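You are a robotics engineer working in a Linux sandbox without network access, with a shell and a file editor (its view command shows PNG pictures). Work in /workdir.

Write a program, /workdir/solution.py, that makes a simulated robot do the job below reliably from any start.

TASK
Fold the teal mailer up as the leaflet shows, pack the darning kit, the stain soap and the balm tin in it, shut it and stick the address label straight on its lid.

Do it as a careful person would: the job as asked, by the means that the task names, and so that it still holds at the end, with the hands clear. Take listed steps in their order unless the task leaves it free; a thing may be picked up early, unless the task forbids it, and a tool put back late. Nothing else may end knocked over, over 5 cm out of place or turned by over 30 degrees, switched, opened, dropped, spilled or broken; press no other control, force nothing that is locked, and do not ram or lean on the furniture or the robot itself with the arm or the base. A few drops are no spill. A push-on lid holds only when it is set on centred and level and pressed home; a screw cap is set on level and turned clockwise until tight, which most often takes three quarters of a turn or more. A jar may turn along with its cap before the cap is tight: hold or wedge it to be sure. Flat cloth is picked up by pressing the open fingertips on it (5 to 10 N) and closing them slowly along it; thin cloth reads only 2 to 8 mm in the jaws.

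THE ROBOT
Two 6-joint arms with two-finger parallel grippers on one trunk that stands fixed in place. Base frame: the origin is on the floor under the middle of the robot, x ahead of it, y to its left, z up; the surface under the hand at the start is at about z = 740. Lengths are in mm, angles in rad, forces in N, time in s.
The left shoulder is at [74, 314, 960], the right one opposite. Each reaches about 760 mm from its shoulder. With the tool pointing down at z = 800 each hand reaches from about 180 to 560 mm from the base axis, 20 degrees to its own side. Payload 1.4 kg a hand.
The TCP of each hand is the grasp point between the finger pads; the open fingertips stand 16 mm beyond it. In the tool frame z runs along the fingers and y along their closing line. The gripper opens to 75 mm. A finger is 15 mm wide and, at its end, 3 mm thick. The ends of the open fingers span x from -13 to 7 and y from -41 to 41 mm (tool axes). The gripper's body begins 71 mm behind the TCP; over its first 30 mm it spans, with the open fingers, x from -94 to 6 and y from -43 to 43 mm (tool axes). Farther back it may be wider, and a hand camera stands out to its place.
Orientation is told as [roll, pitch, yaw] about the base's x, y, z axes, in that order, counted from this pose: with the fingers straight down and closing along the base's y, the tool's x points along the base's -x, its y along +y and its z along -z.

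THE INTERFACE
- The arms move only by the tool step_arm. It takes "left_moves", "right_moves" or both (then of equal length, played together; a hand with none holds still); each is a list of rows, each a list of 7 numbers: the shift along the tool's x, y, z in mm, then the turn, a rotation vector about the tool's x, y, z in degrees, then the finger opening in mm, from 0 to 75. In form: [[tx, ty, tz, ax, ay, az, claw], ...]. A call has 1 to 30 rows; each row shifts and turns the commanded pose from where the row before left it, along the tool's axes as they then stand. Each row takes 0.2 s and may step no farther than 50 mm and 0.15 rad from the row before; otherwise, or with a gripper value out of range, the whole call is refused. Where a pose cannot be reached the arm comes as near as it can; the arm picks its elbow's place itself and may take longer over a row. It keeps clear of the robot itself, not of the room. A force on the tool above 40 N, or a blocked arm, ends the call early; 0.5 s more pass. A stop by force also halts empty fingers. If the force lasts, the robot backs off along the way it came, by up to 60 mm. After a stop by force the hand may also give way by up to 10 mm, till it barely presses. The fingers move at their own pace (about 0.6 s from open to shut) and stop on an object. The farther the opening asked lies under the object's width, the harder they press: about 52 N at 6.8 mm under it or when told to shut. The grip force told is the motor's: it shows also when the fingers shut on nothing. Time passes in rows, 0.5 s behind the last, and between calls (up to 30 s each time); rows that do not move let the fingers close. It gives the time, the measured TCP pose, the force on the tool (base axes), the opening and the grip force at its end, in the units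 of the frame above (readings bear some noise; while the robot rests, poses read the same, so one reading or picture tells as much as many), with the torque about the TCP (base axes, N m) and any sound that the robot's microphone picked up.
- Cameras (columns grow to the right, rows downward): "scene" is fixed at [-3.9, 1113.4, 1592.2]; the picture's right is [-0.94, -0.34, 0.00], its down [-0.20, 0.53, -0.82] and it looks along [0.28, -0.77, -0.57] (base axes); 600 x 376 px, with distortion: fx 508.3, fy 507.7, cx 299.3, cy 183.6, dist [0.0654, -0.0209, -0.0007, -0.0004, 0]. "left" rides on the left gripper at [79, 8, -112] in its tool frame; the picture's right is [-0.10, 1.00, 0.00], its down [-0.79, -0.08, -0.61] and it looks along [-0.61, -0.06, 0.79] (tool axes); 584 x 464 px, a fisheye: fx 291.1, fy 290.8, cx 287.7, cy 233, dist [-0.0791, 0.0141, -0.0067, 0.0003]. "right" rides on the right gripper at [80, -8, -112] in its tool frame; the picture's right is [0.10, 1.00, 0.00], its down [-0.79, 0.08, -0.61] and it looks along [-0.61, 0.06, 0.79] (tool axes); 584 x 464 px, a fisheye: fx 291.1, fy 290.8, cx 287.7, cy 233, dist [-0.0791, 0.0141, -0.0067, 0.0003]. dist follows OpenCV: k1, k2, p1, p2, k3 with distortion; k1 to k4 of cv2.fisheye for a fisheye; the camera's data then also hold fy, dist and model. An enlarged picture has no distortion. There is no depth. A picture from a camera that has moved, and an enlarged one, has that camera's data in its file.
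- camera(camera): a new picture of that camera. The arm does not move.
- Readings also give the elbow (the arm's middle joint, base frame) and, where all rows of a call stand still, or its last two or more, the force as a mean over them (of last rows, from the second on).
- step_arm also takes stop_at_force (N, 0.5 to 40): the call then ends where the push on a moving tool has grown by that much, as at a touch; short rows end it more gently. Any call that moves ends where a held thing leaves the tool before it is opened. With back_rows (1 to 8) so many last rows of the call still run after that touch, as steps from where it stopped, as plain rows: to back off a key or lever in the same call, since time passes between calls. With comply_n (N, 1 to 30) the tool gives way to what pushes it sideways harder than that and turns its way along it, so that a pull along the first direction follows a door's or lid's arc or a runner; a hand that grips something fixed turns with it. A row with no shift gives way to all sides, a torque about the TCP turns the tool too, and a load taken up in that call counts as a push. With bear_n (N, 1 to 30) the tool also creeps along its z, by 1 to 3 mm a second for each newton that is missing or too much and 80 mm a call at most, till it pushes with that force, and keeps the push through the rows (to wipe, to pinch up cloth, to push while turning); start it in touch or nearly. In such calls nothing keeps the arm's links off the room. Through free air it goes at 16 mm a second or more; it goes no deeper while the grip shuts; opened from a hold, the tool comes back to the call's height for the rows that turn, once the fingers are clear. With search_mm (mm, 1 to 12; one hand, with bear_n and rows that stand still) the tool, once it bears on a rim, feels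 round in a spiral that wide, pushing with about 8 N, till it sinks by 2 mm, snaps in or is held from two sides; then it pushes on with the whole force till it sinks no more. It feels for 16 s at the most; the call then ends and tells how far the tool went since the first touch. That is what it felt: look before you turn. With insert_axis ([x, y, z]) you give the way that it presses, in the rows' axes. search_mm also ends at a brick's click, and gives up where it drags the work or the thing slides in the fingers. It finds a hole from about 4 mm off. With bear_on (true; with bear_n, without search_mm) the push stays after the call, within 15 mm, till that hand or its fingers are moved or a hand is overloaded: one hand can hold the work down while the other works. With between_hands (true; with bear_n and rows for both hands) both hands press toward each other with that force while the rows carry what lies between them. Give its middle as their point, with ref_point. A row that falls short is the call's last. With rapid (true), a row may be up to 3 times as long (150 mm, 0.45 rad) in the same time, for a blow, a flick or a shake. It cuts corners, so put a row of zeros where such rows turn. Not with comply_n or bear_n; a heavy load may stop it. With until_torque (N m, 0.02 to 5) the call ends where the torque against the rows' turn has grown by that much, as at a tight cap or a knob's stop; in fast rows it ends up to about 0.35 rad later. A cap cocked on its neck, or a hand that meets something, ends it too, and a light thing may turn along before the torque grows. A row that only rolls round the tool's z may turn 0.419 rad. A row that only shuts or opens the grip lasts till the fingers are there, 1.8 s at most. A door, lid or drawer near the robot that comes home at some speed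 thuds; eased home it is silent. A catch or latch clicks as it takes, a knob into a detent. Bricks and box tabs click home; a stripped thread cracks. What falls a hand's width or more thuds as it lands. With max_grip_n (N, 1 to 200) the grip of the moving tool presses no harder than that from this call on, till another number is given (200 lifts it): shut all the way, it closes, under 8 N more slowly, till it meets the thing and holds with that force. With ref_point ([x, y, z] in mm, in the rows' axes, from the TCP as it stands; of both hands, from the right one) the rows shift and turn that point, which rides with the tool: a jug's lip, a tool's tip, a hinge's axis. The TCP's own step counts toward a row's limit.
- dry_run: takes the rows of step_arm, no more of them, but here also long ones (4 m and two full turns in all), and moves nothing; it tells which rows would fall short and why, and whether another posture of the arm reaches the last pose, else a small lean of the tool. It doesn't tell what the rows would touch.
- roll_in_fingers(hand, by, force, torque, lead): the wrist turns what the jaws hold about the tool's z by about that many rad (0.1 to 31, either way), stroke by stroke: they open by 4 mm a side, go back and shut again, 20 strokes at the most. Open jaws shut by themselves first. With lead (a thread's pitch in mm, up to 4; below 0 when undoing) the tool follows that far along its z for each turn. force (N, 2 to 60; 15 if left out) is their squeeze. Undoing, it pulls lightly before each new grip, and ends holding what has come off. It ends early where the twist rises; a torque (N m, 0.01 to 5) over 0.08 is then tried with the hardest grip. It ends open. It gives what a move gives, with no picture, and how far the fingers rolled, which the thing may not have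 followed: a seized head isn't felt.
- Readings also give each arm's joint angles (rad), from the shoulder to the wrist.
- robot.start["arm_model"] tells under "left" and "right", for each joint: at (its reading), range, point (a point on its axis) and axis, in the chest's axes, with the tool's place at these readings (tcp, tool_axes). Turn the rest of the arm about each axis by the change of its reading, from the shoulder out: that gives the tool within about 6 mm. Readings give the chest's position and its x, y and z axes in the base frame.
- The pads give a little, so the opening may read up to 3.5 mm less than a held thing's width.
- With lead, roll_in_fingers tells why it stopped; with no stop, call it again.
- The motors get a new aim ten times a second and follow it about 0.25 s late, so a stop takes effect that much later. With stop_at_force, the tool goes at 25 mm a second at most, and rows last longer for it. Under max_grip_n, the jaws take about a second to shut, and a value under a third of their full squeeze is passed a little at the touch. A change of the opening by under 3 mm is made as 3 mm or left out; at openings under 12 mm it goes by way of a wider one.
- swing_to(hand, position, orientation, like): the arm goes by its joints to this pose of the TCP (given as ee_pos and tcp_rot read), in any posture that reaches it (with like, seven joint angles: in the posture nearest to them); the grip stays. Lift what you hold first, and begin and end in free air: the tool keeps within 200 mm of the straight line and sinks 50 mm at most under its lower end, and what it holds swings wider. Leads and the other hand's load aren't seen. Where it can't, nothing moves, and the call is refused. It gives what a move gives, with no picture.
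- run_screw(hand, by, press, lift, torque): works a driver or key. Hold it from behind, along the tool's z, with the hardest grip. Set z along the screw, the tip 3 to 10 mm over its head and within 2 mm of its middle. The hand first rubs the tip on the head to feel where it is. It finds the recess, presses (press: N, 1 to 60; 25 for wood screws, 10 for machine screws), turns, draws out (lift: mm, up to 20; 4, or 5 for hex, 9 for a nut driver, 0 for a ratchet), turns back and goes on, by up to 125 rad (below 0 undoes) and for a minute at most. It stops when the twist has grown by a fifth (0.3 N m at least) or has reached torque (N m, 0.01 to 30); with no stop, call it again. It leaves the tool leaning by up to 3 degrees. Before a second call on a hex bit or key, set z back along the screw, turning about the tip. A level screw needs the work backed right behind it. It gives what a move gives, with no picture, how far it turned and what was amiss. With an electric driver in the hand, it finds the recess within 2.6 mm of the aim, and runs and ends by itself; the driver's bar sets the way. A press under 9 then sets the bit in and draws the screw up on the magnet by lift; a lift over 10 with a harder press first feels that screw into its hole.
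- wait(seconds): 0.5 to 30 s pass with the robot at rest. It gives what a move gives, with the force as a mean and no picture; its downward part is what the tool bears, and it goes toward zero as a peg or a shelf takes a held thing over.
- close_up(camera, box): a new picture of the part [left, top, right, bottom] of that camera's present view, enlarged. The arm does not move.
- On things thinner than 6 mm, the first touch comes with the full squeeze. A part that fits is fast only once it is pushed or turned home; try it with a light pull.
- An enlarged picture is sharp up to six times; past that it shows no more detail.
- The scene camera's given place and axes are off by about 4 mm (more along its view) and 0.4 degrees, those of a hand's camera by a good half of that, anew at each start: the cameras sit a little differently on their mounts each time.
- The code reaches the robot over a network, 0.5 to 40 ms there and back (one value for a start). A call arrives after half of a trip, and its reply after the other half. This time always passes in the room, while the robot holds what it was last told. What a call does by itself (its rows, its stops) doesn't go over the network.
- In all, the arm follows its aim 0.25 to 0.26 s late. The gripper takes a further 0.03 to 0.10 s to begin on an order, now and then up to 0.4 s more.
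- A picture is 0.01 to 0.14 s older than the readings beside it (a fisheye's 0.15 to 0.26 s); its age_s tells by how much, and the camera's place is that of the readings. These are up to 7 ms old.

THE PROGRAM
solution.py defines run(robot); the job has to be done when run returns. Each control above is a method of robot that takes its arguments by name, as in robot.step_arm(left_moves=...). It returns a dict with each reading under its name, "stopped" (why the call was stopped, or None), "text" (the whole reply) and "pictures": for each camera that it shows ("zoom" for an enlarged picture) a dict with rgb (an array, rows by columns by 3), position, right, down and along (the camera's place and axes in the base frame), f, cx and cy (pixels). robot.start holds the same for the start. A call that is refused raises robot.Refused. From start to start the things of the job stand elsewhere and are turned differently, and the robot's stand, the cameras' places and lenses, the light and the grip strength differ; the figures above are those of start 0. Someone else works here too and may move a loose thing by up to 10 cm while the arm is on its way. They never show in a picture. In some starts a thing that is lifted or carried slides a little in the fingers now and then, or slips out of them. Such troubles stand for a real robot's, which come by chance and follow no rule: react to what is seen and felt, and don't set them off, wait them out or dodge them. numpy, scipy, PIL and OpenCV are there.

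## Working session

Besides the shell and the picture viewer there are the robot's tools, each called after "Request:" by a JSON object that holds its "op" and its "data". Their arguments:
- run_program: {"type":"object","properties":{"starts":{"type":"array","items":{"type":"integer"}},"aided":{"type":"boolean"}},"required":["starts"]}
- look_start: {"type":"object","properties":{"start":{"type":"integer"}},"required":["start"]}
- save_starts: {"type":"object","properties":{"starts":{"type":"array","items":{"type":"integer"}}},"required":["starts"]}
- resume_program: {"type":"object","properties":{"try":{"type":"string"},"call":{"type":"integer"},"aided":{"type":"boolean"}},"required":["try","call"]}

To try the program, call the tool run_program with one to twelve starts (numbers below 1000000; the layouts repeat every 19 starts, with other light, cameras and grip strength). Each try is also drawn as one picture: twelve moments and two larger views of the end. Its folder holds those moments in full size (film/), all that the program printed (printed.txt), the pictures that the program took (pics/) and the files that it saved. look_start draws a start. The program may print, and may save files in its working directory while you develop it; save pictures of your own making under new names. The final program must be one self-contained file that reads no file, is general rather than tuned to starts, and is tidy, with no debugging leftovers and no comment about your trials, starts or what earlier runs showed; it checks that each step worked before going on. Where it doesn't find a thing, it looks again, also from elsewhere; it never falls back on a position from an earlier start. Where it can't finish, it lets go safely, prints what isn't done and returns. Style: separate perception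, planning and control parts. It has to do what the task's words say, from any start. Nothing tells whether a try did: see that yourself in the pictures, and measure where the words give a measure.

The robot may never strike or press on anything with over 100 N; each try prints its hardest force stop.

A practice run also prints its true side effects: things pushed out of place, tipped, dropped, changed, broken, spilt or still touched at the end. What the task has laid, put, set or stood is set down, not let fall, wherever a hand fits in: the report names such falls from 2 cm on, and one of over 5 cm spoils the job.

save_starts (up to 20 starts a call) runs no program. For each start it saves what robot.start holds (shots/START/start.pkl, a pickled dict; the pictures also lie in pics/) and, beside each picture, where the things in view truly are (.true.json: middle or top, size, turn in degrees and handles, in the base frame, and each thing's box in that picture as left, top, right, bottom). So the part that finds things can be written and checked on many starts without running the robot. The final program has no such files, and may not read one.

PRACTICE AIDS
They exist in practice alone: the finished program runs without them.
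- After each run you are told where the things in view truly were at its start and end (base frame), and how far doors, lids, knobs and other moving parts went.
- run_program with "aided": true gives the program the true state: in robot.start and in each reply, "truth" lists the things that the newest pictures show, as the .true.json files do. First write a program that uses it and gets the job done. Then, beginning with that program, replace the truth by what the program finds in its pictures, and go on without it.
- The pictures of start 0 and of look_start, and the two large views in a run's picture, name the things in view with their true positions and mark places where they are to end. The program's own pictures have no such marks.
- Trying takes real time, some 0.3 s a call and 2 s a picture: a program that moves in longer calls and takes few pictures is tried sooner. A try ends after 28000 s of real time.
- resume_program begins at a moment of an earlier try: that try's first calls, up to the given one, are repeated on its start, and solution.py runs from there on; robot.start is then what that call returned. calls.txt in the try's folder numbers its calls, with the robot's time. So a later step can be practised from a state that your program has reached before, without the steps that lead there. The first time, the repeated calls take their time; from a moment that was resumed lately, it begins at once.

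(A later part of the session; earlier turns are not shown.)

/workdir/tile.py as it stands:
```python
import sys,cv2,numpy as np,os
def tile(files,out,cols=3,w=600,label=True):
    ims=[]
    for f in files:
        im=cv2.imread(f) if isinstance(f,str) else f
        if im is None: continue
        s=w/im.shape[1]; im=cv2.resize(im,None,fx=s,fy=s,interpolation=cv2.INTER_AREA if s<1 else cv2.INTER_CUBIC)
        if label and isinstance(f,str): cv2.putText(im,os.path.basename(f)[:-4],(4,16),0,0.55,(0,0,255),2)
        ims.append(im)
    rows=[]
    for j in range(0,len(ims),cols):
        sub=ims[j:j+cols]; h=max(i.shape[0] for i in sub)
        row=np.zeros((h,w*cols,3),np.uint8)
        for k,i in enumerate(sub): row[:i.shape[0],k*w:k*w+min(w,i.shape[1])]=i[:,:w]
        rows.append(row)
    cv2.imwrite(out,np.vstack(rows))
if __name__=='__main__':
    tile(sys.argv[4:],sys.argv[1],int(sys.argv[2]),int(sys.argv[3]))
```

Request:
{"op": "run_program", "data": {"starts": [5072,5026,5013,5040,5003,5044]}}

```text
start 5072: the program ran to its end; ended at 923 s after 441 calls; force stops 0; side effects: none; picture: runs/150_start5072/film.png
truly, at the start (base frame, mm): teal mailer middle [269.0, 0.0, 741.0], turned -105.0 degrees; darning kit middle [356.0, 402.0, 748.0], turned 150.0 degrees; teal mailer inside top [273.0, -1.0, 743.0], turned -105.0 degrees; stain soap middle [291.0, 297.0, 748.0], turned 157.0 degrees; balm tin middle [416.0, 283.0, 748.0], turned 138.0 degrees; address label middle [296.0, -418.0, 815.0], turned -76.0 degrees; teal mailer right outer wall middle [233.0, -132.0, 741.0], turned to 0.0 degrees (shut 90.0, open 0.0); teal mailer back wall middle [364.0, -25.0, 741.0], turned to -0.0 degrees (shut 90.0, open 0.0); teal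 mailer right back ear middle [328.0, -149.0, 741.0], turned to 0.0 degrees (shut 90.0, open 0.0); teal mailer front wall middle [175.0, 26.0, 741.0], turned to 0.0 degrees (shut 90.0, open 0.0); teal mailer right wall top middle [223.0, -168.0, 741.0], turned to 0.0 degrees (shut 90.0, open 0.0); teal mailer right front ear middle [142.0, -98.0, 741.0], turned to -0.0 degrees (shut 90.0, open 0.0); teal mailer right inner wall middle [213.0, -204.0, 741.0], turned to 0.0 degrees (shut 90.0, open 0.0); teal mailer left outer wall middle [305.0, 133.0, 741.0], turned to 0.0 degrees (shut 90.0, open 0.0); teal mailer lid middle [457.0, -51.0, 741.0], turned to -0.0 degrees (shut 90.0, open 0.0); teal mailer right lid wing middle [426.0, -164.0, 741.0], turned to 0.0 degrees (shut 90.0, open 0.0)
truly, at the end (base frame, mm): teal mailer middle [393.0, 39.0, 741.0], turned -92.0 degrees; teal mailer inside top [397.0, 39.0, 743.0], turned -92.0 degrees; stain soap middle [388.0, -13.0, 751.0], turned 179.0 degrees; balm tin middle [395.0, 32.0, 751.0], turned 41.0 degrees; address label middle [388.0, 38.0, 809.0], turned -90.0 degrees; label feeder middle [333.0, -409.0, 777.0], turned -76.0 degrees; teal mailer left wall top middle [397.0, 139.0, 809.0], turned to 92.6 degrees (shut 90.0, open 0.0); teal mailer left front ear middle [361.0, 140.0, 775.0], turned to 89.6 degrees (shut 90.0, open 0.0); teal mailer left outer wall middle [397.0, 143.0, 776.0], turned to 89.6 degrees (shut 90.0, open 0.0); teal mailer left inner wall middle [396.0, 135.0, 776.0], turned to 86.8 degrees (shut 90.0, open 0.0); teal mailer left back ear middle [431.0, 138.0, 774.0], turned to 89.6 degrees (shut 90.0, open 0.0); teal mailer right wall top middle [390.0, -61.0, 809.0], turned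 to 90.7 degrees (shut 90.0, open 0.0); teal mailer front wall middle [329.0, 41.0, 775.0], turned to 89.4 degrees (shut 90.0, open 0.0); teal mailer right front ear middle [354.0, -60.0, 775.0], turned to 89.6 degrees (shut 90.0, open 0.0); teal mailer tuck flap middle [332.0, 41.0, 774.0], turned to 88.4 degrees (shut 90.0, open 0.0); teal mailer lid middle [394.0, 39.0, 807.0], turned to 91.2 degrees (shut 90.0, open 0.0)
truly, parts that move: teal mailer right outer wall turns from 90 (shut) to 0 (open) degrees: 0 at the start, -2.2 to 90.4 on the way, 89.6 at the end; teal mailer back wall turns from 90 (shut) to 0 (open) degrees: -0 at the start, -0 to 161.9 on the way, 90.9 at the end; teal mailer right back ear turns from 90 (shut) to 0 (open) degrees: 0 at the start, -77.2 to 165.7 on the way, 90 at the end; teal mailer front wall turns from 90 (shut) to 0 (open) degrees: 0 at the start, 0 to 89.5 on the way, 89.4 at the end; teal mailer right wall top turns from 90 (shut) to 0 (open) degrees: 0 at the start, 0 to 98 on the way, 90.7 at the end; teal mailer right front ear turns from 90 (shut) to 0 (open) degrees: -0 at the start, -0 to 148.6 on the way, 89.6 at the end; teal mailer right inner wall turns from 90 (shut) to 0 (open) degrees: 0 at the start, 0 to 110.7 on the way, 88.7 at the end; teal mailer left outer wall turns from 90 (shut) to 0 (open) degrees: 0 at the start, -0.1 to 90.4 on the way, 89.6 at the end
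The mailer is folded, packed, shut and labelled.

start 5026: the program ran to its end; ended at 907 s after 430 calls; force stops 0; side effects: none; picture: runs/150_start5026/film.png
truly, at the start (base frame, mm): teal mailer middle [355.0, -101.0, 741.0], turned -77.0 degrees; darning kit middle [457.0, 308.0, 748.0], turned -3.0 degrees; teal mailer inside top [359.0, -100.0, 743.0], turned -77.0 degrees; stain soap middle [355.0, 352.0, 748.0], turned -60.0 degrees; balm tin middle [520.0, 210.0, 748.0], turned 162.0 degrees; address label middle [422.0, -401.0, 815.0], turned -100.0 degrees; teal mailer front wall middle [260.0, -123.0, 741.0], turned to 0.0 degrees (shut 90.0, open 0.0); teal mailer left inner wall middle [307.0, 105.0, 741.0], turned to 0.0 degrees (shut 90.0, open 0.0); teal mailer left front ear middle [232.0, 2.0, 741.0], turned to -0.0 degrees (shut 90.0, open 0.0); teal mailer left outer wall middle [324.0, 33.0, 741.0], turned to 0.0 degrees (shut 90.0, open 0.0); teal mailer back wall middle [451.0, -78.0, 741.0], turned to -0.0 degrees (shut 90.0, open 0.0); teal mailer left wall top middle [315.0, 69.0, 741.0], turned to 0.0 degrees (shut 90.0, open 0.0); teal mailer right front ear middle [291.0, -248.0, 741.0], turned to -0.0 degrees (shut 90.0, open 0.0); teal mailer right outer wall middle [387.0, -235.0, 741.0], turned to 0.0 degrees (shut 90.0, open 0.0); teal mailer left back ear middle [420.0, 47.0, 741.0], turned to 0.0 degrees (shut 90.0, open 0.0); teal mailer right wall top middle [395.0, -271.0, 741.0], turned to 0.0 degrees (shut 90.0, open 0.0)
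truly, at the end (base frame, mm): teal mailer middle [398.0, 33.0, 741.0], turned -92.0 degrees; teal mailer inside top [402.0, 33.0, 743.0], turned -92.0 degrees; address label middle [399.0, 32.0, 809.0], turned -92.0 degrees; label feeder middle [459.0, -408.0, 777.0], turned -100.0 degrees; teal mailer left wall top middle [402.0, 133.0, 809.0], turned to 92.0 degrees (shut 90.0, open 0.0); teal mailer left front ear middle [366.0, 134.0, 775.0], turned to 89.6 degrees (shut 90.0, open 0.0); teal mailer left outer wall middle [402.0, 136.0, 776.0], turned to 89.6 degrees (shut 90.0, open 0.0); teal mailer left inner wall middle [402.0, 129.0, 776.0], turned to 87.4 degrees (shut 90.0, open 0.0); teal mailer left lid wing middle [402.0, 119.0, 782.0], turned to 102.4 degrees (shut 90.0, open 0.0); teal mailer left back ear middle [437.0, 131.0, 774.0], turned to 89.6 degrees (shut 90.0, open 0.0); teal mailer right wall top middle [394.0, -67.0, 809.0], turned to 92.7 degrees (shut 90.0, open 0.0); teal mailer right front ear middle [358.0, -66.0, 775.0], turned to 89.6 degrees (shut 90.0, open 0.0); teal mailer right outer wall middle [394.0, -71.0, 776.0], turned to 89.6 degrees (shut 90.0, open 0.0); teal mailer right inner wall middle [394.0, -63.0, 776.0], turned to 86.7 degrees (shut 90.0, open 0.0); teal mailer right lid wing middle [395.0, -53.0, 782.0], turned to 103.1 degrees (shut 90.0, open 0.0); teal mailer front wall middle [334.0, 35.0, 775.0], turned to 89.4 degrees (shut 90.0, open 0.0)
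truly, parts that move: teal mailer front wall turns from 90 (shut) to 0 (open) degrees: 0 at the start, 0 to 89.5 on the way, 89.4 at the end; teal mailer left inner wall turns from 90 (shut) to 0 (open) degrees: 0 at the start, 0 to 110.5 on the way, 87.4 at the end; teal mailer left front ear turns from 90 (shut) to 0 (open) degrees: -0 at the start, -0 to 152.7 on the way, 89.6 at the end; teal mailer left outer wall turns from 90 (shut) to 0 (open) degrees: 0 at the start, -0.2 to 90.4 on the way, 89.6 at the end; teal mailer back wall turns from 90 (shut) to 0 (open) degrees: -0 at the start, -0 to 161.9 on the way, 91 at the end; teal mailer left wall top turns from 90 (shut) to 0 (open) degrees: 0 at the start, 0 to 97.9 on the way, 92 at the end; teal mailer right front ear turns from 90 (shut) to 0 (open) degrees: -0 at the start, -0 to 152 on the way, 89.6 at the end; teal mailer right outer wall turns from 90 (shut) to 0 (open) degrees: 0 at the start, -1.2 to 90.4 on the way, 89.6 at the end
The mailer is folded, packed, shut and labelled.

start 5013: the program ran to its end; ended at 946 s after 431 calls; force stops 0; side effects: none; picture: runs/150_start5013/film.png
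truly, at the start (base frame, mm): teal mailer middle [356.0, 133.0, 741.0], turned -109.0 degrees; darning kit middle [411.0, 521.0, 748.0], turned 152.0 degrees; teal mailer inside top [359.0, 131.0, 743.0], turned -109.0 degrees; stain soap middle [674.0, 274.0, 748.0], turned 107.0 degrees; balm tin middle [299.0, 516.0, 748.0], turned 19.0 degrees; address label middle [558.0, -208.0, 815.0], turned -82.0 degrees; teal mailer right outer wall middle [310.0, 3.0, 741.0], turned to 0.0 degrees (shut 90.0, open 0.0); teal mailer right front ear middle [221.0, 43.0, 741.0], turned to -0.0 degrees (shut 90.0, open 0.0); teal mailer right wall top middle [297.0, -32.0, 741.0], turned to 0.0 degrees (shut 90.0, open 0.0); teal mailer left front ear middle [307.0, 286.0, 741.0], turned to -0.0 degrees (shut 90.0, open 0.0); teal mailer right inner wall middle [285.0, -67.0, 741.0], turned to 0.0 degrees (shut 90.0, open 0.0); teal mailer left wall top middle [414.0, 297.0, 741.0], turned to 0.0 degrees (shut 90.0, open 0.0); teal mailer left inner wall middle [426.0, 332.0, 741.0], turned to 0.0 degrees (shut 90.0, open 0.0); teal mailer left outer wall middle [401.0, 262.0, 741.0], turned to 0.0 degrees (shut 90.0, open 0.0); teal mailer front wall middle [263.0, 165.0, 741.0], turned to 0.0 degrees (shut 90.0, open 0.0); teal mailer right back ear middle [404.0, -21.0, 741.0], turned to 0.0 degrees (shut 90.0, open 0.0)
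truly, at the end (base frame, mm): teal mailer middle [388.0, 18.0, 741.0], turned -95.0 degrees; teal mailer inside top [392.0, 18.0, 743.0], turned -95.0 degrees; stain soap middle [380.0, -31.0, 751.0], turned 177.0 degrees; address label middle [386.0, 20.0, 809.0], turned -94.0 degrees; teal mailer left wall top middle [397.0, 118.0, 809.0], turned to 92.7 degrees (shut 90.0, open 0.0); teal mailer left front ear middle [361.0, 121.0, 775.0], turned to 89.6 degrees (shut 90.0, open 0.0); teal mailer left outer wall middle [397.0, 122.0, 776.0], turned to 89.6 degrees (shut 90.0, open 0.0); teal mailer left inner wall middle [396.0, 114.0, 776.0], turned to 86.7 degrees (shut 90.0, open 0.0); teal mailer left lid wing middle [396.0, 105.0, 782.0], turned to 102.4 degrees (shut 90.0, open 0.0); teal mailer right wall top middle [379.0, -81.0, 809.0], turned to 92.5 degrees (shut 90.0, open 0.0); teal mailer left back ear middle [431.0, 115.0, 774.0], turned to 89.6 degrees (shut 90.0, open 0.0); teal mailer right front ear middle [344.0, -78.0, 775.0], turned to 89.6 degrees (shut 90.0, open 0.0); teal mailer right outer wall middle [379.0, -85.0, 776.0], turned to 89.6 degrees (shut 90.0, open 0.0); teal mailer right inner wall middle [379.0, -78.0, 776.0], turned to 86.9 degrees (shut 90.0, open 0.0); teal mailer right lid wing middle [381.0, -68.0, 782.0], turned to 103.1 degrees (shut 90.0, open 0.0); teal mailer right back ear middle [414.0, -84.0, 774.0], turned to 89.6 degrees (shut 90.0, open 0.0)
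truly, parts that move: teal mailer right outer wall turns from 90 (shut) to 0 (open) degrees: 0 at the start, -1.3 to 90.4 on the way, 89.6 at the end; teal mailer right front ear turns from 90 (shut) to 0 (open) degrees: -0 at the start, -0 to 141.3 on the way, 89.6 at the end; teal mailer right wall top turns from 90 (shut) to 0 (open) degrees: 0 at the start, 0 to 98.2 on the way, 92.5 at the end; teal mailer left front ear turns from 90 (shut) to 0 (open) degrees: -0 at the start, -0 to 156.2 on the way, 89.6 at the end; teal mailer right inner wall turns from 90 (shut) to 0 (open) degrees: 0 at the start, 0 to 107.5 on the way, 86.9 at the end; teal mailer left wall top turns from 90 (shut) to 0 (open) degrees: 0 at the start, 0 to 98.2 on the way, 92.7 at the end; teal mailer left inner wall turns from 90 (shut) to 0 (open) degrees: 0 at the start, 0 to 102.4 on the way, 86.7 at the end; teal mailer left outer wall turns from 90 (shut) to 0 (open) degrees: 0 at the start, -0.3 to 90.4 on the way, 89.6 at the end
The mailer is folded, packed, shut and labelled.

start 5040: the program ran to its end; ended at 905 s after 428 calls; force stops 0; side effects: none; picture: runs/150_start5040/film.png
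truly, at the start (base frame, mm): teal mailer middle [240.0, -27.0, 741.0], turned -94.0 degrees; darning kit middle [262.0, 427.0, 748.0], turned 163.0 degrees; teal mailer inside top [244.0, -27.0, 743.0], turned -94.0 degrees; stain soap middle [458.0, 244.0, 748.0], turned 19.0 degrees; balm tin middle [577.0, 145.0, 748.0], turned -99.0 degrees; address label middle [425.0, -346.0, 815.0], turned -104.0 degrees; teal mailer back wall middle [338.0, -34.0, 741.0], turned to -0.0 degrees (shut 90.0, open 0.0); teal mailer right outer wall middle [229.0, -164.0, 741.0], turned to 0.0 degrees (shut 90.0, open 0.0); teal mailer front wall middle [142.0, -19.0, 741.0], turned to 0.0 degrees (shut 90.0, open 0.0); teal mailer right back ear middle [326.0, -162.0, 741.0], turned to 0.0 degrees (shut 90.0, open 0.0); teal mailer left outer wall middle [250.0, 110.0, 741.0], turned to 0.0 degrees (shut 90.0, open 0.0); teal mailer left inner wall middle [256.0, 184.0, 741.0], turned to 0.0 degrees (shut 90.0, open 0.0); teal mailer left back ear middle [346.0, 94.0, 741.0], turned to 0.0 degrees (shut 90.0, open 0.0); teal mailer left wall top middle [253.0, 148.0, 741.0], turned to 0.0 degrees (shut 90.0, open 0.0); teal mailer right wall top middle [226.0, -201.0, 741.0], turned to 0.0 degrees (shut 90.0, open 0.0); teal mailer lid middle [434.0, -42.0, 741.0], turned to -0.0 degrees (shut 90.0, open 0.0)
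truly, at the end (base frame, mm): teal mailer middle [392.0, 30.0, 741.0], turned -93.0 degrees; address label middle [393.0, 27.0, 809.0], turned -93.0 degrees; label feeder middle [462.0, -356.0, 777.0], turned -105.0 degrees; teal mailer left wall top middle [397.0, 130.0, 809.0], turned to 91.9 degrees (shut 90.0, open 0.0); teal mailer left front ear middle [361.0, 132.0, 775.0], turned to 89.6 degrees (shut 90.0, open 0.0); teal mailer left outer wall middle [397.0, 133.0, 776.0], turned to 89.6 degrees (shut 90.0, open 0.0); teal mailer left inner wall middle [396.0, 126.0, 776.0], turned to 87.5 degrees (shut 90.0, open 0.0); teal mailer left lid wing middle [397.0, 116.0, 782.0], turned to 102.5 degrees (shut 90.0, open 0.0); teal mailer left back ear middle [431.0, 128.0, 774.0], turned to 89.6 degrees (shut 90.0, open 0.0); teal mailer right wall top middle [387.0, -70.0, 809.0], turned to 91.7 degrees (shut 90.0, open 0.0); teal mailer right outer wall middle [387.0, -74.0, 776.0], turned to 89.6 degrees (shut 90.0, open 0.0); teal mailer right inner wall middle [388.0, -66.0, 776.0], turned to 87.6 degrees (shut 90.0, open 0.0); teal mailer right lid wing middle [389.0, -56.0, 782.0], turned to 103.2 degrees (shut 90.0, open 0.0); teal mailer front wall middle [328.0, 33.0, 775.0], turned to 89.4 degrees (shut 90.0, open 0.0); teal mailer tuck flap middle [331.0, 33.0, 774.0], turned to 88.4 degrees (shut 90.0, open 0.0); teal mailer lid middle [393.0, 30.0, 807.0], turned to 91.2 degrees (shut 90.0, open 0.0)
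truly, parts that move: teal mailer back wall turns from 90 (shut) to 0 (open) degrees: -0 at the start, -0 to 161.9 on the way, 90.9 at the end; teal mailer right outer wall turns from 90 (shut) to 0 (open) degrees: 0 at the start, -2.2 to 90.4 on the way, 89.6 at the end; teal mailer front wall turns from 90 (shut) to 0 (open) degrees: 0 at the start, 0 to 89.5 on the way, 89.4 at the end; teal mailer right back ear turns from 90 (shut) to 0 (open) degrees: 0 at the start, -77.5 to 162.3 on the way, 89.6 at the end; teal mailer left outer wall turns from 90 (shut) to 0 (open) degrees: 0 at the start, -0.2 to 90.4 on the way, 89.6 at the end; teal mailer left inner wall turns from 90 (shut) to 0 (open) degrees: 0 at the start, 0 to 107.1 on the way, 87.5 at the end; teal mailer left back ear turns from 90 (shut) to 0 (open) degrees: 0 at the start, -77.5 to 158.4 on the way, 89.6 at the end; teal mailer left wall top turns from 90 (shut) to 0 (open) degrees: 0 at the start, 0 to 97.8 on the way, 91.9 at the end
The mailer is folded, packed, shut and labelled.

start 5003: the program ran to its end; ended at 896 s after 422 calls; force stops 0; side effects: none; picture: runs/150_start5003/film.png
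truly, at the start (base frame, mm): teal mailer middle [407.0, 39.0, 741.0], turned -109.0 degrees; darning kit middle [587.0, 355.0, 748.0], turned -155.0 degrees; teal mailer inside top [411.0, 38.0, 743.0], turned -109.0 degrees; stain soap middle [350.0, 295.0, 748.0], turned 171.0 degrees; balm tin middle [472.0, 412.0, 748.0], turned 39.0 degrees; address label middle [462.0, -426.0, 815.0], turned -117.0 degrees; teal mailer right front ear middle [274.0, -51.0, 741.0], turned to -0.0 degrees (shut 90.0, open 0.0); teal mailer right outer wall middle [362.0, -91.0, 741.0], turned to 0.0 degrees (shut 90.0, open 0.0); teal mailer right wall top middle [350.0, -126.0, 741.0], turned to 0.0 degrees (shut 90.0, open 0.0); teal mailer right inner wall middle [337.0, -161.0, 741.0], turned to 0.0 degrees (shut 90.0, open 0.0); teal mailer front wall middle [315.0, 71.0, 741.0], turned to 0.0 degrees (shut 90.0, open 0.0); teal mailer right back ear middle [456.0, -115.0, 741.0], turned to 0.0 degrees (shut 90.0, open 0.0); teal mailer back wall middle [500.0, 6.0, 741.0], turned to -0.0 degrees (shut 90.0, open 0.0); teal mailer left front ear middle [359.0, 192.0, 741.0], turned to -0.0 degrees (shut 90.0, open 0.0); teal mailer right lid wing middle [553.0, -137.0, 741.0], turned to 0.0 degrees (shut 90.0, open 0.0); teal mailer left outer wall middle [453.0, 169.0, 741.0], turned to 0.0 degrees (shut 90.0, open 0.0)
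truly, at the end (base frame, mm): teal mailer middle [400.0, 41.0, 741.0], turned -91.0 degrees; darning kit middle [401.0, 89.0, 751.0], turned 175.0 degrees; teal mailer inside top [404.0, 40.0, 743.0], turned -91.0 degrees; stain soap middle [397.0, -7.0, 751.0], turned -178.0 degrees; address label middle [403.0, 38.0, 809.0], turned -92.0 degrees; label feeder middle [496.0, -443.0, 777.0], turned -117.0 degrees; teal mailer left wall top middle [402.0, 141.0, 810.0], turned to 87.7 degrees (shut 90.0, open 0.0); teal mailer left front ear middle [366.0, 142.0, 775.0], turned to 89.6 degrees (shut 90.0, open 0.0); teal mailer left outer wall middle [402.0, 144.0, 776.0], turned to 89.6 degrees (shut 90.0, open 0.0); teal mailer left inner wall middle [402.0, 137.0, 776.0], turned to 91.7 degrees (shut 90.0, open 0.0); teal mailer left lid wing middle [402.0, 127.0, 782.0], turned to 102.4 degrees (shut 90.0, open 0.0); teal mailer left back ear middle [437.0, 140.0, 774.0], turned to 89.6 degrees (shut 90.0, open 0.0); teal mailer right wall top middle [397.0, -60.0, 809.0], turned to 92.2 degrees (shut 90.0, open 0.0); teal mailer right front ear middle [362.0, -59.0, 775.0], turned to 89.6 degrees (shut 90.0, open 0.0); teal mailer right outer wall middle [397.0, -63.0, 776.0], turned to 89.6 degrees (shut 90.0, open 0.0); teal mailer right inner wall middle [397.0, -56.0, 776.0], turned to 87.2 degrees (shut 90.0, open 0.0)
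truly, parts that move: teal mailer right front ear turns from 90 (shut) to 0 (open) degrees: -0 at the start, -0 to 152.4 on the way, 89.6 at the end; teal mailer right outer wall turns from 90 (shut) to 0 (open) degrees: 0 at the start, -0.8 to 90.4 on the way, 89.6 at the end; teal mailer right wall top turns from 90 (shut) to 0 (open) degrees: 0 at the start, 0 to 98 on the way, 92.2 at the end; teal mailer right inner wall turns from 90 (shut) to 0 (open) degrees: 0 at the start, 0 to 108.2 on the way, 87.2 at the end; teal mailer front wall turns from 90 (shut) to 0 (open) degrees: 0 at the start, 0 to 89.5 on the way, 89.3 at the end; teal mailer right back ear turns from 90 (shut) to 0 (open) degrees: 0 at the start, -76.9 to 160.1 on the way, 89.6 at the end; teal mailer back wall turns from 90 (shut) to 0 (open) degrees: -0 at the start, -0 to 161.8 on the way, 91 at the end; teal mailer left front ear turns from 90 (shut) to 0 (open) degrees: -0 at the start, -0 to 152.1 on the way, 89.6 at the end
The mailer is folded, packed, shut and labelled.

start 5044: the program ran to its end; ended at 720 s after 334 calls; force stops 0; side effects: none; picture: runs/150_start5044/film.png
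truly, at the start (base frame, mm): teal mailer middle [436.0, 37.0, 741.0], turned -104.0 degrees; darning kit middle [434.0, 381.0, 748.0], turned -53.0 degrees; teal mailer inside top [440.0, 36.0, 743.0], turned -104.0 degrees; stain soap middle [655.0, 276.0, 748.0], turned -172.0 degrees; balm tin middle [629.0, 367.0, 748.0], turned 85.0 degrees; address label middle [432.0, -355.0, 815.0], turned -90.0 degrees; teal mailer right front ear middle [311.0, -65.0, 741.0], turned to -0.0 degrees (shut 90.0, open 0.0); teal mailer front wall middle [341.0, 60.0, 741.0], turned to 0.0 degrees (shut 90.0, open 0.0); teal mailer right outer wall middle [403.0, -96.0, 741.0], turned to 0.0 degrees (shut 90.0, open 0.0); teal mailer right wall top middle [394.0, -133.0, 741.0], turned to 0.0 degrees (shut 90.0, open 0.0); teal mailer right inner wall middle [385.0, -168.0, 741.0], turned to 0.0 degrees (shut 90.0, open 0.0); teal mailer left front ear middle [373.0, 185.0, 741.0], turned to -0.0 degrees (shut 90.0, open 0.0); teal mailer left wall top middle [478.0, 207.0, 741.0], turned to 0.0 degrees (shut 90.0, open 0.0); teal mailer left inner wall middle [486.0, 243.0, 741.0], turned to 0.0 degrees (shut 90.0, open 0.0); teal mailer left outer wall middle [469.0, 171.0, 741.0], turned to 0.0 degrees (shut 90.0, open 0.0); teal mailer right back ear middle [499.0, -111.0, 741.0], turned to 0.0 degrees (shut 90.0, open 0.0)
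truly, at the end (base frame, mm): teal mailer middle [401.0, 94.0, 741.0], turned -102.0 degrees; darning kit middle [408.0, 141.0, 751.0], turned -15.0 degrees; teal mailer inside top [405.0, 94.0, 743.0], turned -102.0 degrees; stain soap middle [393.0, 43.0, 751.0], turned 171.0 degrees; balm tin middle [478.0, 246.0, 748.0], turned 86.0 degrees; address label middle [432.0, -355.0, 815.0], turned -90.0 degrees; label feeder middle [470.0, -354.0, 777.0], turned -90.0 degrees; teal mailer left wall top middle [421.0, 192.0, 809.0], turned to 93.3 degrees (shut 90.0, open 0.0); teal mailer left front ear middle [387.0, 200.0, 775.0], turned to 89.6 degrees (shut 90.0, open 0.0); teal mailer left lid wing middle [494.0, 195.0, 873.0], turned to -7.9 degrees (shut 90.0, open 0.0); teal mailer left outer wall middle [422.0, 196.0, 776.0], turned to 89.6 degrees (shut 90.0, open 0.0); teal mailer left inner wall middle [421.0, 189.0, 776.0], turned to 86.1 degrees (shut 90.0, open 0.0); teal mailer left back ear middle [456.0, 185.0, 775.0], turned to 89.6 degrees (shut 90.0, open 0.0); teal mailer front wall middle [338.0, 108.0, 775.0], turned to 89.3 degrees (shut 90.0, open 0.0); teal mailer tuck flap middle [469.0, 80.0, 965.0], turned to 0.0 degrees (shut 90.0, open 0.0); teal mailer lid middle [466.0, 81.0, 872.0], turned to -1.0 degrees (shut 90.0, open 0.0)
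truly, parts that move: teal mailer right front ear turns from 90 (shut) to 0 (open) degrees: -0 at the start, -0 to 152.6 on the way, 89.6 at the end; teal mailer front wall turns from 90 (shut) to 0 (open) degrees: 0 at the start, 0 to 89.4 on the way, 89.3 at the end; teal mailer right outer wall turns from 90 (shut) to 0 (open) degrees: 0 at the start, -1.6 to 90.4 on the way, 89.6 at the end; teal mailer right wall top turns from 90 (shut) to 0 (open) degrees: 0 at the start, 0 to 98.1 on the way, 93.2 at the end; teal mailer right inner wall turns from 90 (shut) to 0 (open) degrees: 0 at the start, 0 to 105.7 on the way, 86.2 at the end; teal mailer left front ear turns from 90 (shut) to 0 (open) degrees: -0 at the start, -0 to 151.6 on the way, 89.6 at the end; teal mailer left wall top turns from 90 (shut) to 0 (open) degrees: 0 at the start, 0 to 98.1 on the way, 93.3 at the end; teal mailer left inner wall turns from 90 (shut) to 0 (open) degrees: 0 at the start, 0 to 110.8 on the way, 86.1 at the end
Stopped: the balm tin cannot be packed. Not done: packing the three items, shutting the lid, sticking the label on.
```

```bash
cd /workdir && cat src/packing.py; d=runs/150_start5044; tail -62 $d/calls.txt | awk '{printf "%s:%s:%s ",$1,$2,substr($4,1,3)}'; python3 tile.py /tmp/t.png 5 320 $(ls $d/pics/*.png | tail -15)
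```

```text
import numpy as np
from survey import *
from folding import *

ANY_LEAN = (20, 0, 35, 48, -15)


class Packer(Surveyor, Folder):
    """Handles the three items, with the left hand."""

    def obstacles(self, name):
        flat = self.fold('back') < 20
        return self.room.fixed() + self.room.loose(name) + ([] if flat else self.room.mailer.blocks())

    def grip_for(self, name, leans):
        return best_grip(self.mover.arms, name, self.room.items[name], leans, self.obstacles(name))

    def look_at_item(self, name, view=None):
        """Updates an item's pose from the view, else from above it, else by a search; gives how far off it was."""
        before = self.room.items[name]
        T, misfit = (None, np.inf) if view is None else fit_solid([view], name, before)
        if misfit > 3:
            T, misfit = fit_solid([self.view_from('left', before[:3, 3], (260, 360), (50, 90))], name, before)
        T = T if misfit < 4 else self.search('left', name)
        turn = 0 if name == 'balm tin' else wrap(heading(T) - heading(before), 180)
        self.room.items[name] = pose(T[:3, 3], rot(EZ, heading(before) + turn))
        return np.hypot(*gap(before, self.room.items[name]))

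    def holds(self, name):
        return -7 < self.mover['left'].width - ITEMS[name][1] < 5

    def take(self, name, leans):
        """Picks an item up; gives the hand's lean, or None where none of the leans will do."""
        wide = ITEMS[name][1] + 22
        for attempt in range(6):
            grip = self.grip_for(name, leans)
            if grip is None:
                return None
            lean, yaw = grip
            self.travel('left', self.room.items[name] @ item_way(lean, 65, yaw=yaw).T, wide, rest=2)
            above = self.mover['left'].aim
            if self.look_at_item(name, self.eyes.take('left')) > 12 or self.mover['left'].aim is not above:
                continue
            down = placed(self.room.items[name], 'left', [item_way(lean, z, yaw=yaw) for z in (30, 0)])
            self.mover.go('left', down, speed=80, rest=1)
            self.mover.go('left', Way(opening=0), rest=6, max_grip_n=14)
            self.mover.go('left', [down[0], above], speed=80, rest=1)
            if self.holds(name):
                self.room.taken = name, lean, self.room.items.pop(name) @ pose(R=rot(EZ, yaw))
                return lean
            self.mover.go('left', [down[1], Way(opening=wide), above], speed=80)
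        raise Trouble(f'the {name} cannot be picked up')

    def still_holds(self, name):
        """Where the item has slipped out of the jaws, finds it again."""
        if self.holds(name):
            return True
        self.room.taken = None
        self.mover.go('left', Way(opening=60))
        self.room.items[name] = self.search('left', name)
        return False

    def put(self, name, lean, T, height):
        """Sets the held item down at T from above, and lifts the jaws off it; tells whether it got there."""
        self.mover.go('left', T @ item_way(lean, height).T, rest=1)
        if not self.still_holds(name):
            return False
        self.mover.go('left', placed(T, 'left', [item_way(lean, 20), item_way(lean, -2)]), speed=60, rest=2)
        self.mover.go('left', Way(opening=ITEMS[name][1] + 9), rest=2)
        self.room.items[name], self.room.taken = levelled(T), None
        self.mover.go('left', placed(T, 'left', [item_way(lean, 24), item_way(lean, height)]), speed=60)
        return True

    def put_back(self):
        """Returns an item that is in the hand to where it was taken from."""
        if self.room.taken is not None:
            name, lean, T = self.room.taken
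            self.travel('left', T @ item_way(lean, 50).T, margin=20)
            self.put(name, lean, T, 50)

    def rake(self, name):
        """Draws an item that lies too far off nearer."""
        T, arms = self.room.items[name], self.mover.arms
        out = (T[:3, 3] - arms['left'].chain.point[0]) * (1, 1, 0)
        options = []
        for turn, size in ((0, ITEMS[name][0]), (90, ITEMS[name][1]), (180, ITEMS[name][0]), (270, ITEMS[name][1])):
            frame = T @ pose(R=rot(EZ, turn))
            if frame[:3, 0] @ unit(out) > 0.5:
                options += [placed(frame, 'left', rake_ways(size / 2, lean)) for lean in (36, 44, 52)]
        blocks = self.room.fixed()
        ways = max(options, key=lambda ways: min(room_for(arms, 'left', ways, blocks), 12))
        if np.linalg.norm(out) < 400 or room_for(arms, 'left', ways, blocks) < 0:
            raise Trouble(f'the {name} is out of reach')
        self.travel('left', ways[0].T, ways[0].opening)
        self.mover.go('left', ways[1:], speed=60)
        self.room.items[name] = shifted(T, ways[2].T[:3, 3] - ways[1].T[:3, 3])
        self.look_at_item(name)

    def park(self, name, busy):
        """Lays an item on a free spot, clear of the busy balls, from where it is easy to pack."""
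        for attempt in range(5):
            lean = self.take(name, ANY_LEAN)
            if lean is None:
                self.rake(name)
                continue
            spot = parking_spot(self.mover.arms, self.room, name, lean, busy)
            self.travel('left', spot @ item_way(lean, 50).T, margin=20)
            if self.put(name, lean, spot, 50):
                return
        raise Trouble(f'the {name} cannot be moved aside')

    def make_room(self):
        """Plans where the mailer lies for each stage, and moves the items that would be in the way or hard to pack."""
        self.places, busy = plan_places(self.mover.arms, self.room)
        for name in sorted(ITEMS, key=lambda name: self.grip_for(name, ANY_LEAN) is None):
            if self.room.distance(name, busy) < 12 or self.grip_for(name, PACKING[name][1]) is None:
                self.park(name, busy)
        self.mover.go('left', Way(), max_grip_n=200)

    def in_box(self, name):
        """Where an item lies in the box; None while it is outside."""
        place = apply(inv(self.room.mailer.T), self.room.items[name][:3, 3])
        return place if (np.abs(place[:2]) < (62, 94)).all() else None

    def look_into_box(self):
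        """Finds the box anew, and the items that should be in it."""
        packed, before = [name for name in self.room.items if self.in_box(name) is not None], self.room.mailer.T
        views = self.inspect('left', {'lid': 4}, slopes=(70, 88)).views
        for name in packed:
            expected = self.room.mailer.T @ inv(before) @ self.room.items[name]
            T, misfit = fit_solid(views, name, expected, 70, partly=True)
            self.room.items[name] = T if misfit < 8 else self.search('left', name)

    def shove_aside(self, name):
        """Pushes a packed item toward its wall, as far as the lid's wing allows."""
        width = ITEMS[name][1]
        for attempt in range(2):
            place = self.in_box(name)
            if place is None or not 10 < abs(place[1]) < CLEAR_OF_WINGS - width / 2 - 5:
                return
            ways = shove_ways(*place[:2], width)
            self.reach('left', ways[:2])
            self.follow('left', ways[2:4], speed=40, rest=2)
            self.follow('left', ways[4:], speed=80)
            shoved = pose((0, np.sign(place[1]) * (CLEAR_OF_WINGS - width / 2), CARD))
            self.room.items[name] = self.room.mailer.T @ shoved
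            self.look_into_box()

    def place_in_box(self, name):
        """Where to set an item down; the tin goes in the middle between the other two."""
        spot, others = PACKING[name][0], {other: self.in_box(other) for other in PACKING if other != name}
        if name == 'balm tin' and all(place is not None for place in others.values()):
            edges = [place[1] - np.sign(place[1]) * ITEMS[other][1] / 2 for other, place in others.items()]
            spot = shifted(spot, (0, np.clip(np.mean(edges), -14, 8) - spot[1, 3], 0))
        return spot

    def pack_item(self, name):
        for attempt in range(6):
            if self.in_box(name) is not None:
                return
            lean = self.take(name, PACKING[name][1])
            if lean is None:
                self.park(name, STAGES['pack'].balls(self.mover.arms, self.room.mailer.T))
                continue
            spot = self.place_in_box(name)
            self.approach({'left': Way(shifted(spot @ item_way(lean, 100).T, (-10, 90, 0)))}, {'lid': 4}, margin=20)
            if self.put(name, lean, self.room.mailer.T @ spot, 90):
                self.look_into_box()
        raise Trouble(f'the {name} cannot be packed')

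    def pack(self):
        self.rest('right')
        self.carry('left', 'pack', 2)
        self.follow('left', [Way(push=NO_PUSH), Way(opening=40)])
        self.follow('left', wall_hold_way(105))
        self.look_into_box()
        for name in PACKING:
            self.pack_item(name)
            if name != 'balm tin':
                self.shove_aside(name)
        self.room.items.clear()
        self.mover.go('left', Way(), max_grip_n=200)
273:588.0:ste 274:589.7:ste 275:593.5:ste 276:594.4:ste 277:596.3:ste 278:598.4:ste 279:600.2:ste 280:604.7:ste 281:604.7:cam 282:606.5:ste 283:610.7:ste 284:612.4:ste 285:616.1:ste 286:617.0:ste 287:618.9:ste 288:621.0:ste 289:622.8:ste 290:627.3:ste 291:627.3:cam 292:629.1:ste 293:633.5:ste 294:635.2:ste 295:638.9:ste 296:639.8:ste 297:641.7:ste 298:643.8:ste 299:645.6:ste 300:650.1:ste 301:650.1:cam 302:651.9:ste 303:656.0:ste 304:657.8:ste 305:661.4:ste 306:662.3:ste 307:664.2:ste 308:666.4:ste 309:668.1:ste 310:672.7:ste 311:672.7:cam 312:674.5:ste 313:678.6:ste 314:680.3:ste 315:683.9:ste 316:684.8:ste 317:686.8:ste 318:688.9:ste 319:690.6:ste 320:695.1:ste 321:695.1:cam 322:696.9:ste 323:701.1:ste 324:702.8:ste 325:706.5:ste 326:707.4:ste 327:709.4:ste 328:711.5:ste 329:713.2:ste 330:714.1:ste 331:716.2:ste 332:718.6:ste 333:719.5:ste 334:720.2:ste 
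```

View /tmp/t.png

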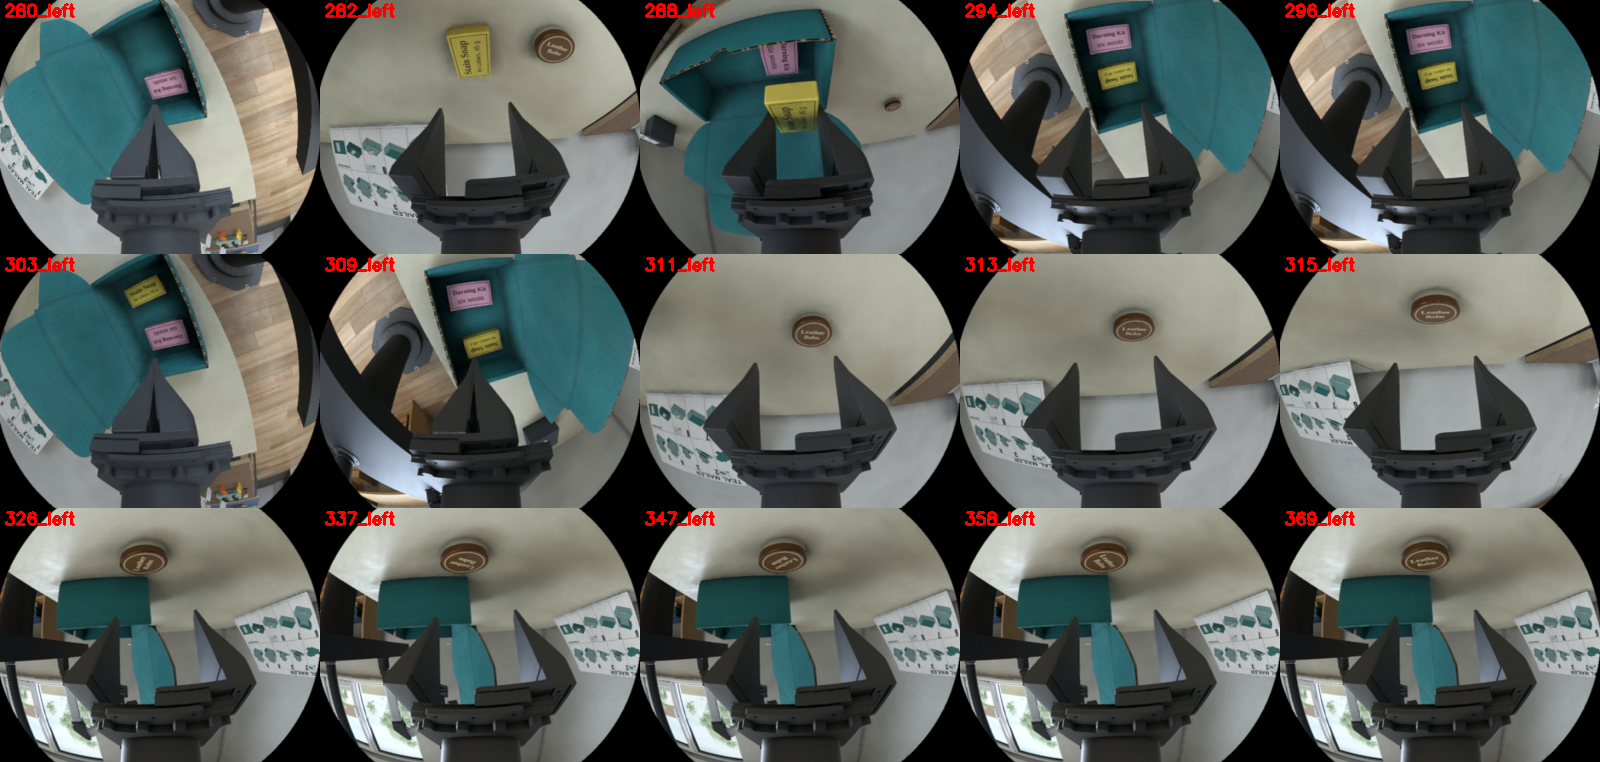

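```bash
cd /workdir && grep -n "^def best_grip" -A75 src/stages.py; grep -n "^PACKING" -B2 -A8 src/*.py; grep -n "^def item_way" -A8 src/plans.py; cat src/room.py | sed -n 1,70p
```

```text
200:def best_grip(arms, name, T, leans, blocks):
201-    """The lean and yaw of the left hand that suit an item at T best, or None."""
202-    turns = range(0, 360, 15) if name == 'balm tin' else (0, 180, 14, -14, 166, 194)
203-    best = 0, None
204-    for rank, lean in enumerate(leans):
205-        for yaw in turns:
206-            ways = placed(T, 'left', [item_way(lean, z, ITEMS[name][1] + 22, yaw) for z in (0, 65)])
207-            room = room_for(arms, 'left', ways, blocks)
208-            merit = min(room, 20) + 20 - 2 * rank - (0 if name == 'balm tin' else abs(wrap(yaw, 180)) / 2)
209-            if room > 0 and merit > best[0]:
210-                best = merit, (lean, yaw)
211-    return best[1]
212-
213-
214-def best_label_grip(arms, room):
215-    """The right hand's grip on the label that leaves most room, both at the feeder and over the lid."""
216-    lid = room.mailer.T @ LABEL_ON_LID
217-
218-    def merit(grip):
219-        pick = room_for(arms, 'right', placed(room.label, 'left', flat(*pick_label_ways(grip))), [TABLE_TOP])
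220-        lay = room_for(arms, 'right', placed(lid, 'left', flat(*lay_label_ways(grip))), room.fixed())
221-        return min(pick, lay, 20) - abs(grip[0] - 47) / 10 - abs(grip[1] + 10) / 10
222-
223-    grip = max(product((47, 55, 62), range(-30, 60, 10), (-1, 1)), key=merit)
224-    if merit(grip) < -12:
225-        raise Trouble('the label is out of reach')
226-    return grip
227-
228-
229-def place_for_scoop(arms, blocks, start):
230-    def allowed(goal):
231-        return np.allclose(start, goal, atol=0.01) or best_drag(arms, start, goal, blocks)[0] > 6
232-    stage = STAGES['scoop']
233-    goal = stage.place(arms, blocks, start, allowed)
234-    return goal if stage.room(arms, goal, blocks) > min(stage.room(arms, start, blocks) + 8, 10) else start
235-
236-
237-def plan_places(arms, room):
238-    """The mailer's pose for each stage, and balls round all that the work takes up."""
239-    T, places = room.mailer.T, {}
240-    busy = [STAGES['drag'].balls(arms, T)]
241-    for name, stage in STAGES.items():
242-        if name != 'drag':
243-            goal = place_for_scoop(arms, room.fixed(), T) if name == 'scoop' else stage.place(arms, room.fixed(), T)
244-            busy += [stage.balls(arms, goal)] + [stage.outline(blend(T, goal, s))[0] for s in (0, 0.25, 0.5, 0.75)]
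245-            places[name] = T = goal
246-    return places, np.vstack(busy)
247-
248-
249-def parking_spot(arms, room, name, lean, busy):
250-    """A spot on the bare table for an item that is held with this lean."""
251-    foot, best = arms['left'].chain.point[0], (-np.inf, None)
252-    busy, blocks = busy[busy[:, 2] - busy[:, 3] < TABLE + 60][None], room.fixed() + room.loose(name)
253-    for distance in range(280, 560, 30):
254-        for yaw in range(-12, 60, 5):
255-            T = lying(*(foot + distance * vec(cosd(yaw), sind(yaw), 0))[:2], yaw)
256-            footprint = apply(T, np.vstack([rectangle((size, size)) for size in (40, 100)]))
257-            if footprint[:, 0].min() < room.near or not is_bare(room.table, footprint):
258-                continue
259-            ways = placed(T, 'left', [item_way(a, 0, 75) for a in (lean, PACKING[name][1][0])])
260-            merit = min(clear_of_blocks(busy, [item_block(name, T)])[0] - 10, room_for(arms, 'left', ways, blocks),
261-                        clear_of_blocks(np.r_[T[:3, 3], 45][None, None], blocks)[0], 25)
262-            best = max(best, (merit - abs(distance - 420) / 40, T), key=lambda option: option[0])
263-    if best[1] is None:
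264-        raise Trouble(f'there is no free spot for the {name}')
265-    return best[1]
src/plans.py-302-LID_TOP = 70.0
src/plans.py-303-# In the order of packing: where the item is set down in the box, and the hand's leans that fit in there.
src/plans.py:304:PACKING = {'darning kit': (pose((0, 30, CARD)), (27, 23, 32)),
src/plans.py-305-           'stain soap': (pose((0, -26, CARD)), (27, 23, 32)),
src/plans.py-306-           'balm tin': (pose((8, -4, CARD + 4), rot(EZ, -70) @ rot(EX, 10)), (20, 16, 25))}
src/plans.py-307-CLEAR_OF_WINGS = 75.0
src/plans.py-308-
src/plans.py-309-
src/plans.py-310-def item_way(lean, z, opening=None, yaw=0.0):
src/plans.py-311-    """The jaws across an item, in the item's frame, with the item z above its place."""
src/plans.py-312-    return Way(tip_at((0, 0, z + 3 + 7 * abs(sind(lean))), rot(EZ, yaw) @ slanted(lean)), opening)
310:def item_way(lean, z, opening=None, yaw=0.0):
311-    """The jaws across an item, in the item's frame, with the item z above its place."""
312-    return Way(tip_at((0, 0, z + 3 + 7 * abs(sind(lean))), rot(EZ, yaw) @ slanted(lean)), opening)
313-
314-
315-def shove_ways(x, y, width):
316-    """The shut fingertips go down beside an item that lies at (x, y) in the box, and push it toward its wall."""
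317-    start, end = abs(y) - width / 2 - 15, CLEAR_OF_WINGS - width - 4
318-    points = (start, 90), (start, 30), (start, CARD + 2), (end, CARD + 2), (end - 10, 12), (end - 14, 90)
import numpy as np
from geom import *
from mailer import *
from body import *
from things import *


def item_block(name, T):
    return T @ pose((0, 0, ITEMS[name][2] / 2)), np.array(ITEMS[name]) / 2


class Room:
    """What is known of the things on the table."""

    def __init__(self):
        self.mailer = self.label = self.feeder = None
        self.items, self.taken = {}, None
        self.table = self.near = self.far = None

    def place_label(self, T):
        self.label, self.feeder = T, T @ pose((FEEDER_BEHIND_LABEL, 0, -FEEDER[2]))

    def fixed(self):
        """Blocks round what must not be touched. Until the feeder is found, it may be anywhere."""
        leaflet = [(pose((self.far, 0, TABLE), rot(EY, 30)) @ pose((100, 0, 130)), vec(100, 900, 170))]
        if self.feeder is None:
            return leaflet + [(lying(500, 0, 0, 50), vec(500, 900, 50))]
        return leaflet + [(self.feeder @ pose((0, 0, FEEDER[2] / 2)), np.array(FEEDER) / 2 + 1)] + (
            [] if self.label is None else [(self.label, np.array(LABEL) / 2 + 1)])

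    def loose(self, but=None):
        return [item_block(name, T) for name, T in self.items.items() if name != but]

    def distance(self, name, balls):
        return clear_of_blocks(balls[None], [item_block(name, self.items[name])])[0]

    def blocks(self):
        return self.fixed() + self.loose() + self.mailer.blocks()


def looking(eye, target, side):
    """The tool's pose that puts its camera at eye, on the given side, with the target clear of the fingers."""
    R = tool_axes(target - eye, side) @ rot(EY, 15)
    return pose(eye - R @ vec(79, 0, -112), R)


def vantage_points(router, target, distances, slopes, count=260, seed=0, size=45.0):
    """Free postures from which the hand's camera sees a target of that size past the other arm: (motor angles, eye)."""
    random, found = np.random.default_rng(seed), []
    for _ in range(count):
        slope, around = random.uniform(*slopes), random.uniform(60, 300)
        outward = vec(cosd(slope) * cosd(around), cosd(slope) * sind(around), sind(slope))
        eye = target + random.uniform(*distances) * outward
        turn = random.uniform(70, 290)
        q = router.arm.posture(looking(eye, target, vec(cosd(turn), sind(turn), 0.3)))
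        if q is not None and router.arm.chain.margin(q) > 0.2:
            line = np.c_[np.linspace(eye, target, 8)[:-2], np.linspace(10, size, 6)]
            if clear_of_balls(line[None], router.others)[0] > 0:
                found.append((q, eye))
    if not found:
        return []
    room = router.clearance(np.array([q for q, _ in found]))
    return [(q, eye) for (q, eye), r in zip(found, room) if r > 30]


def most_varied(postures, count):
    """Postures that differ as much as can be, in an order that keeps the ways short."""
    weights, chosen = vec(1.5, 1, 1, 1.5, 1.5, 1), [postures[0]]
    while len(chosen) < min(count, len(postures)):
        chosen.append(max(postures, key=lambda q: min(np.linalg.norm((q - c) * weights) for c in chosen)))
```

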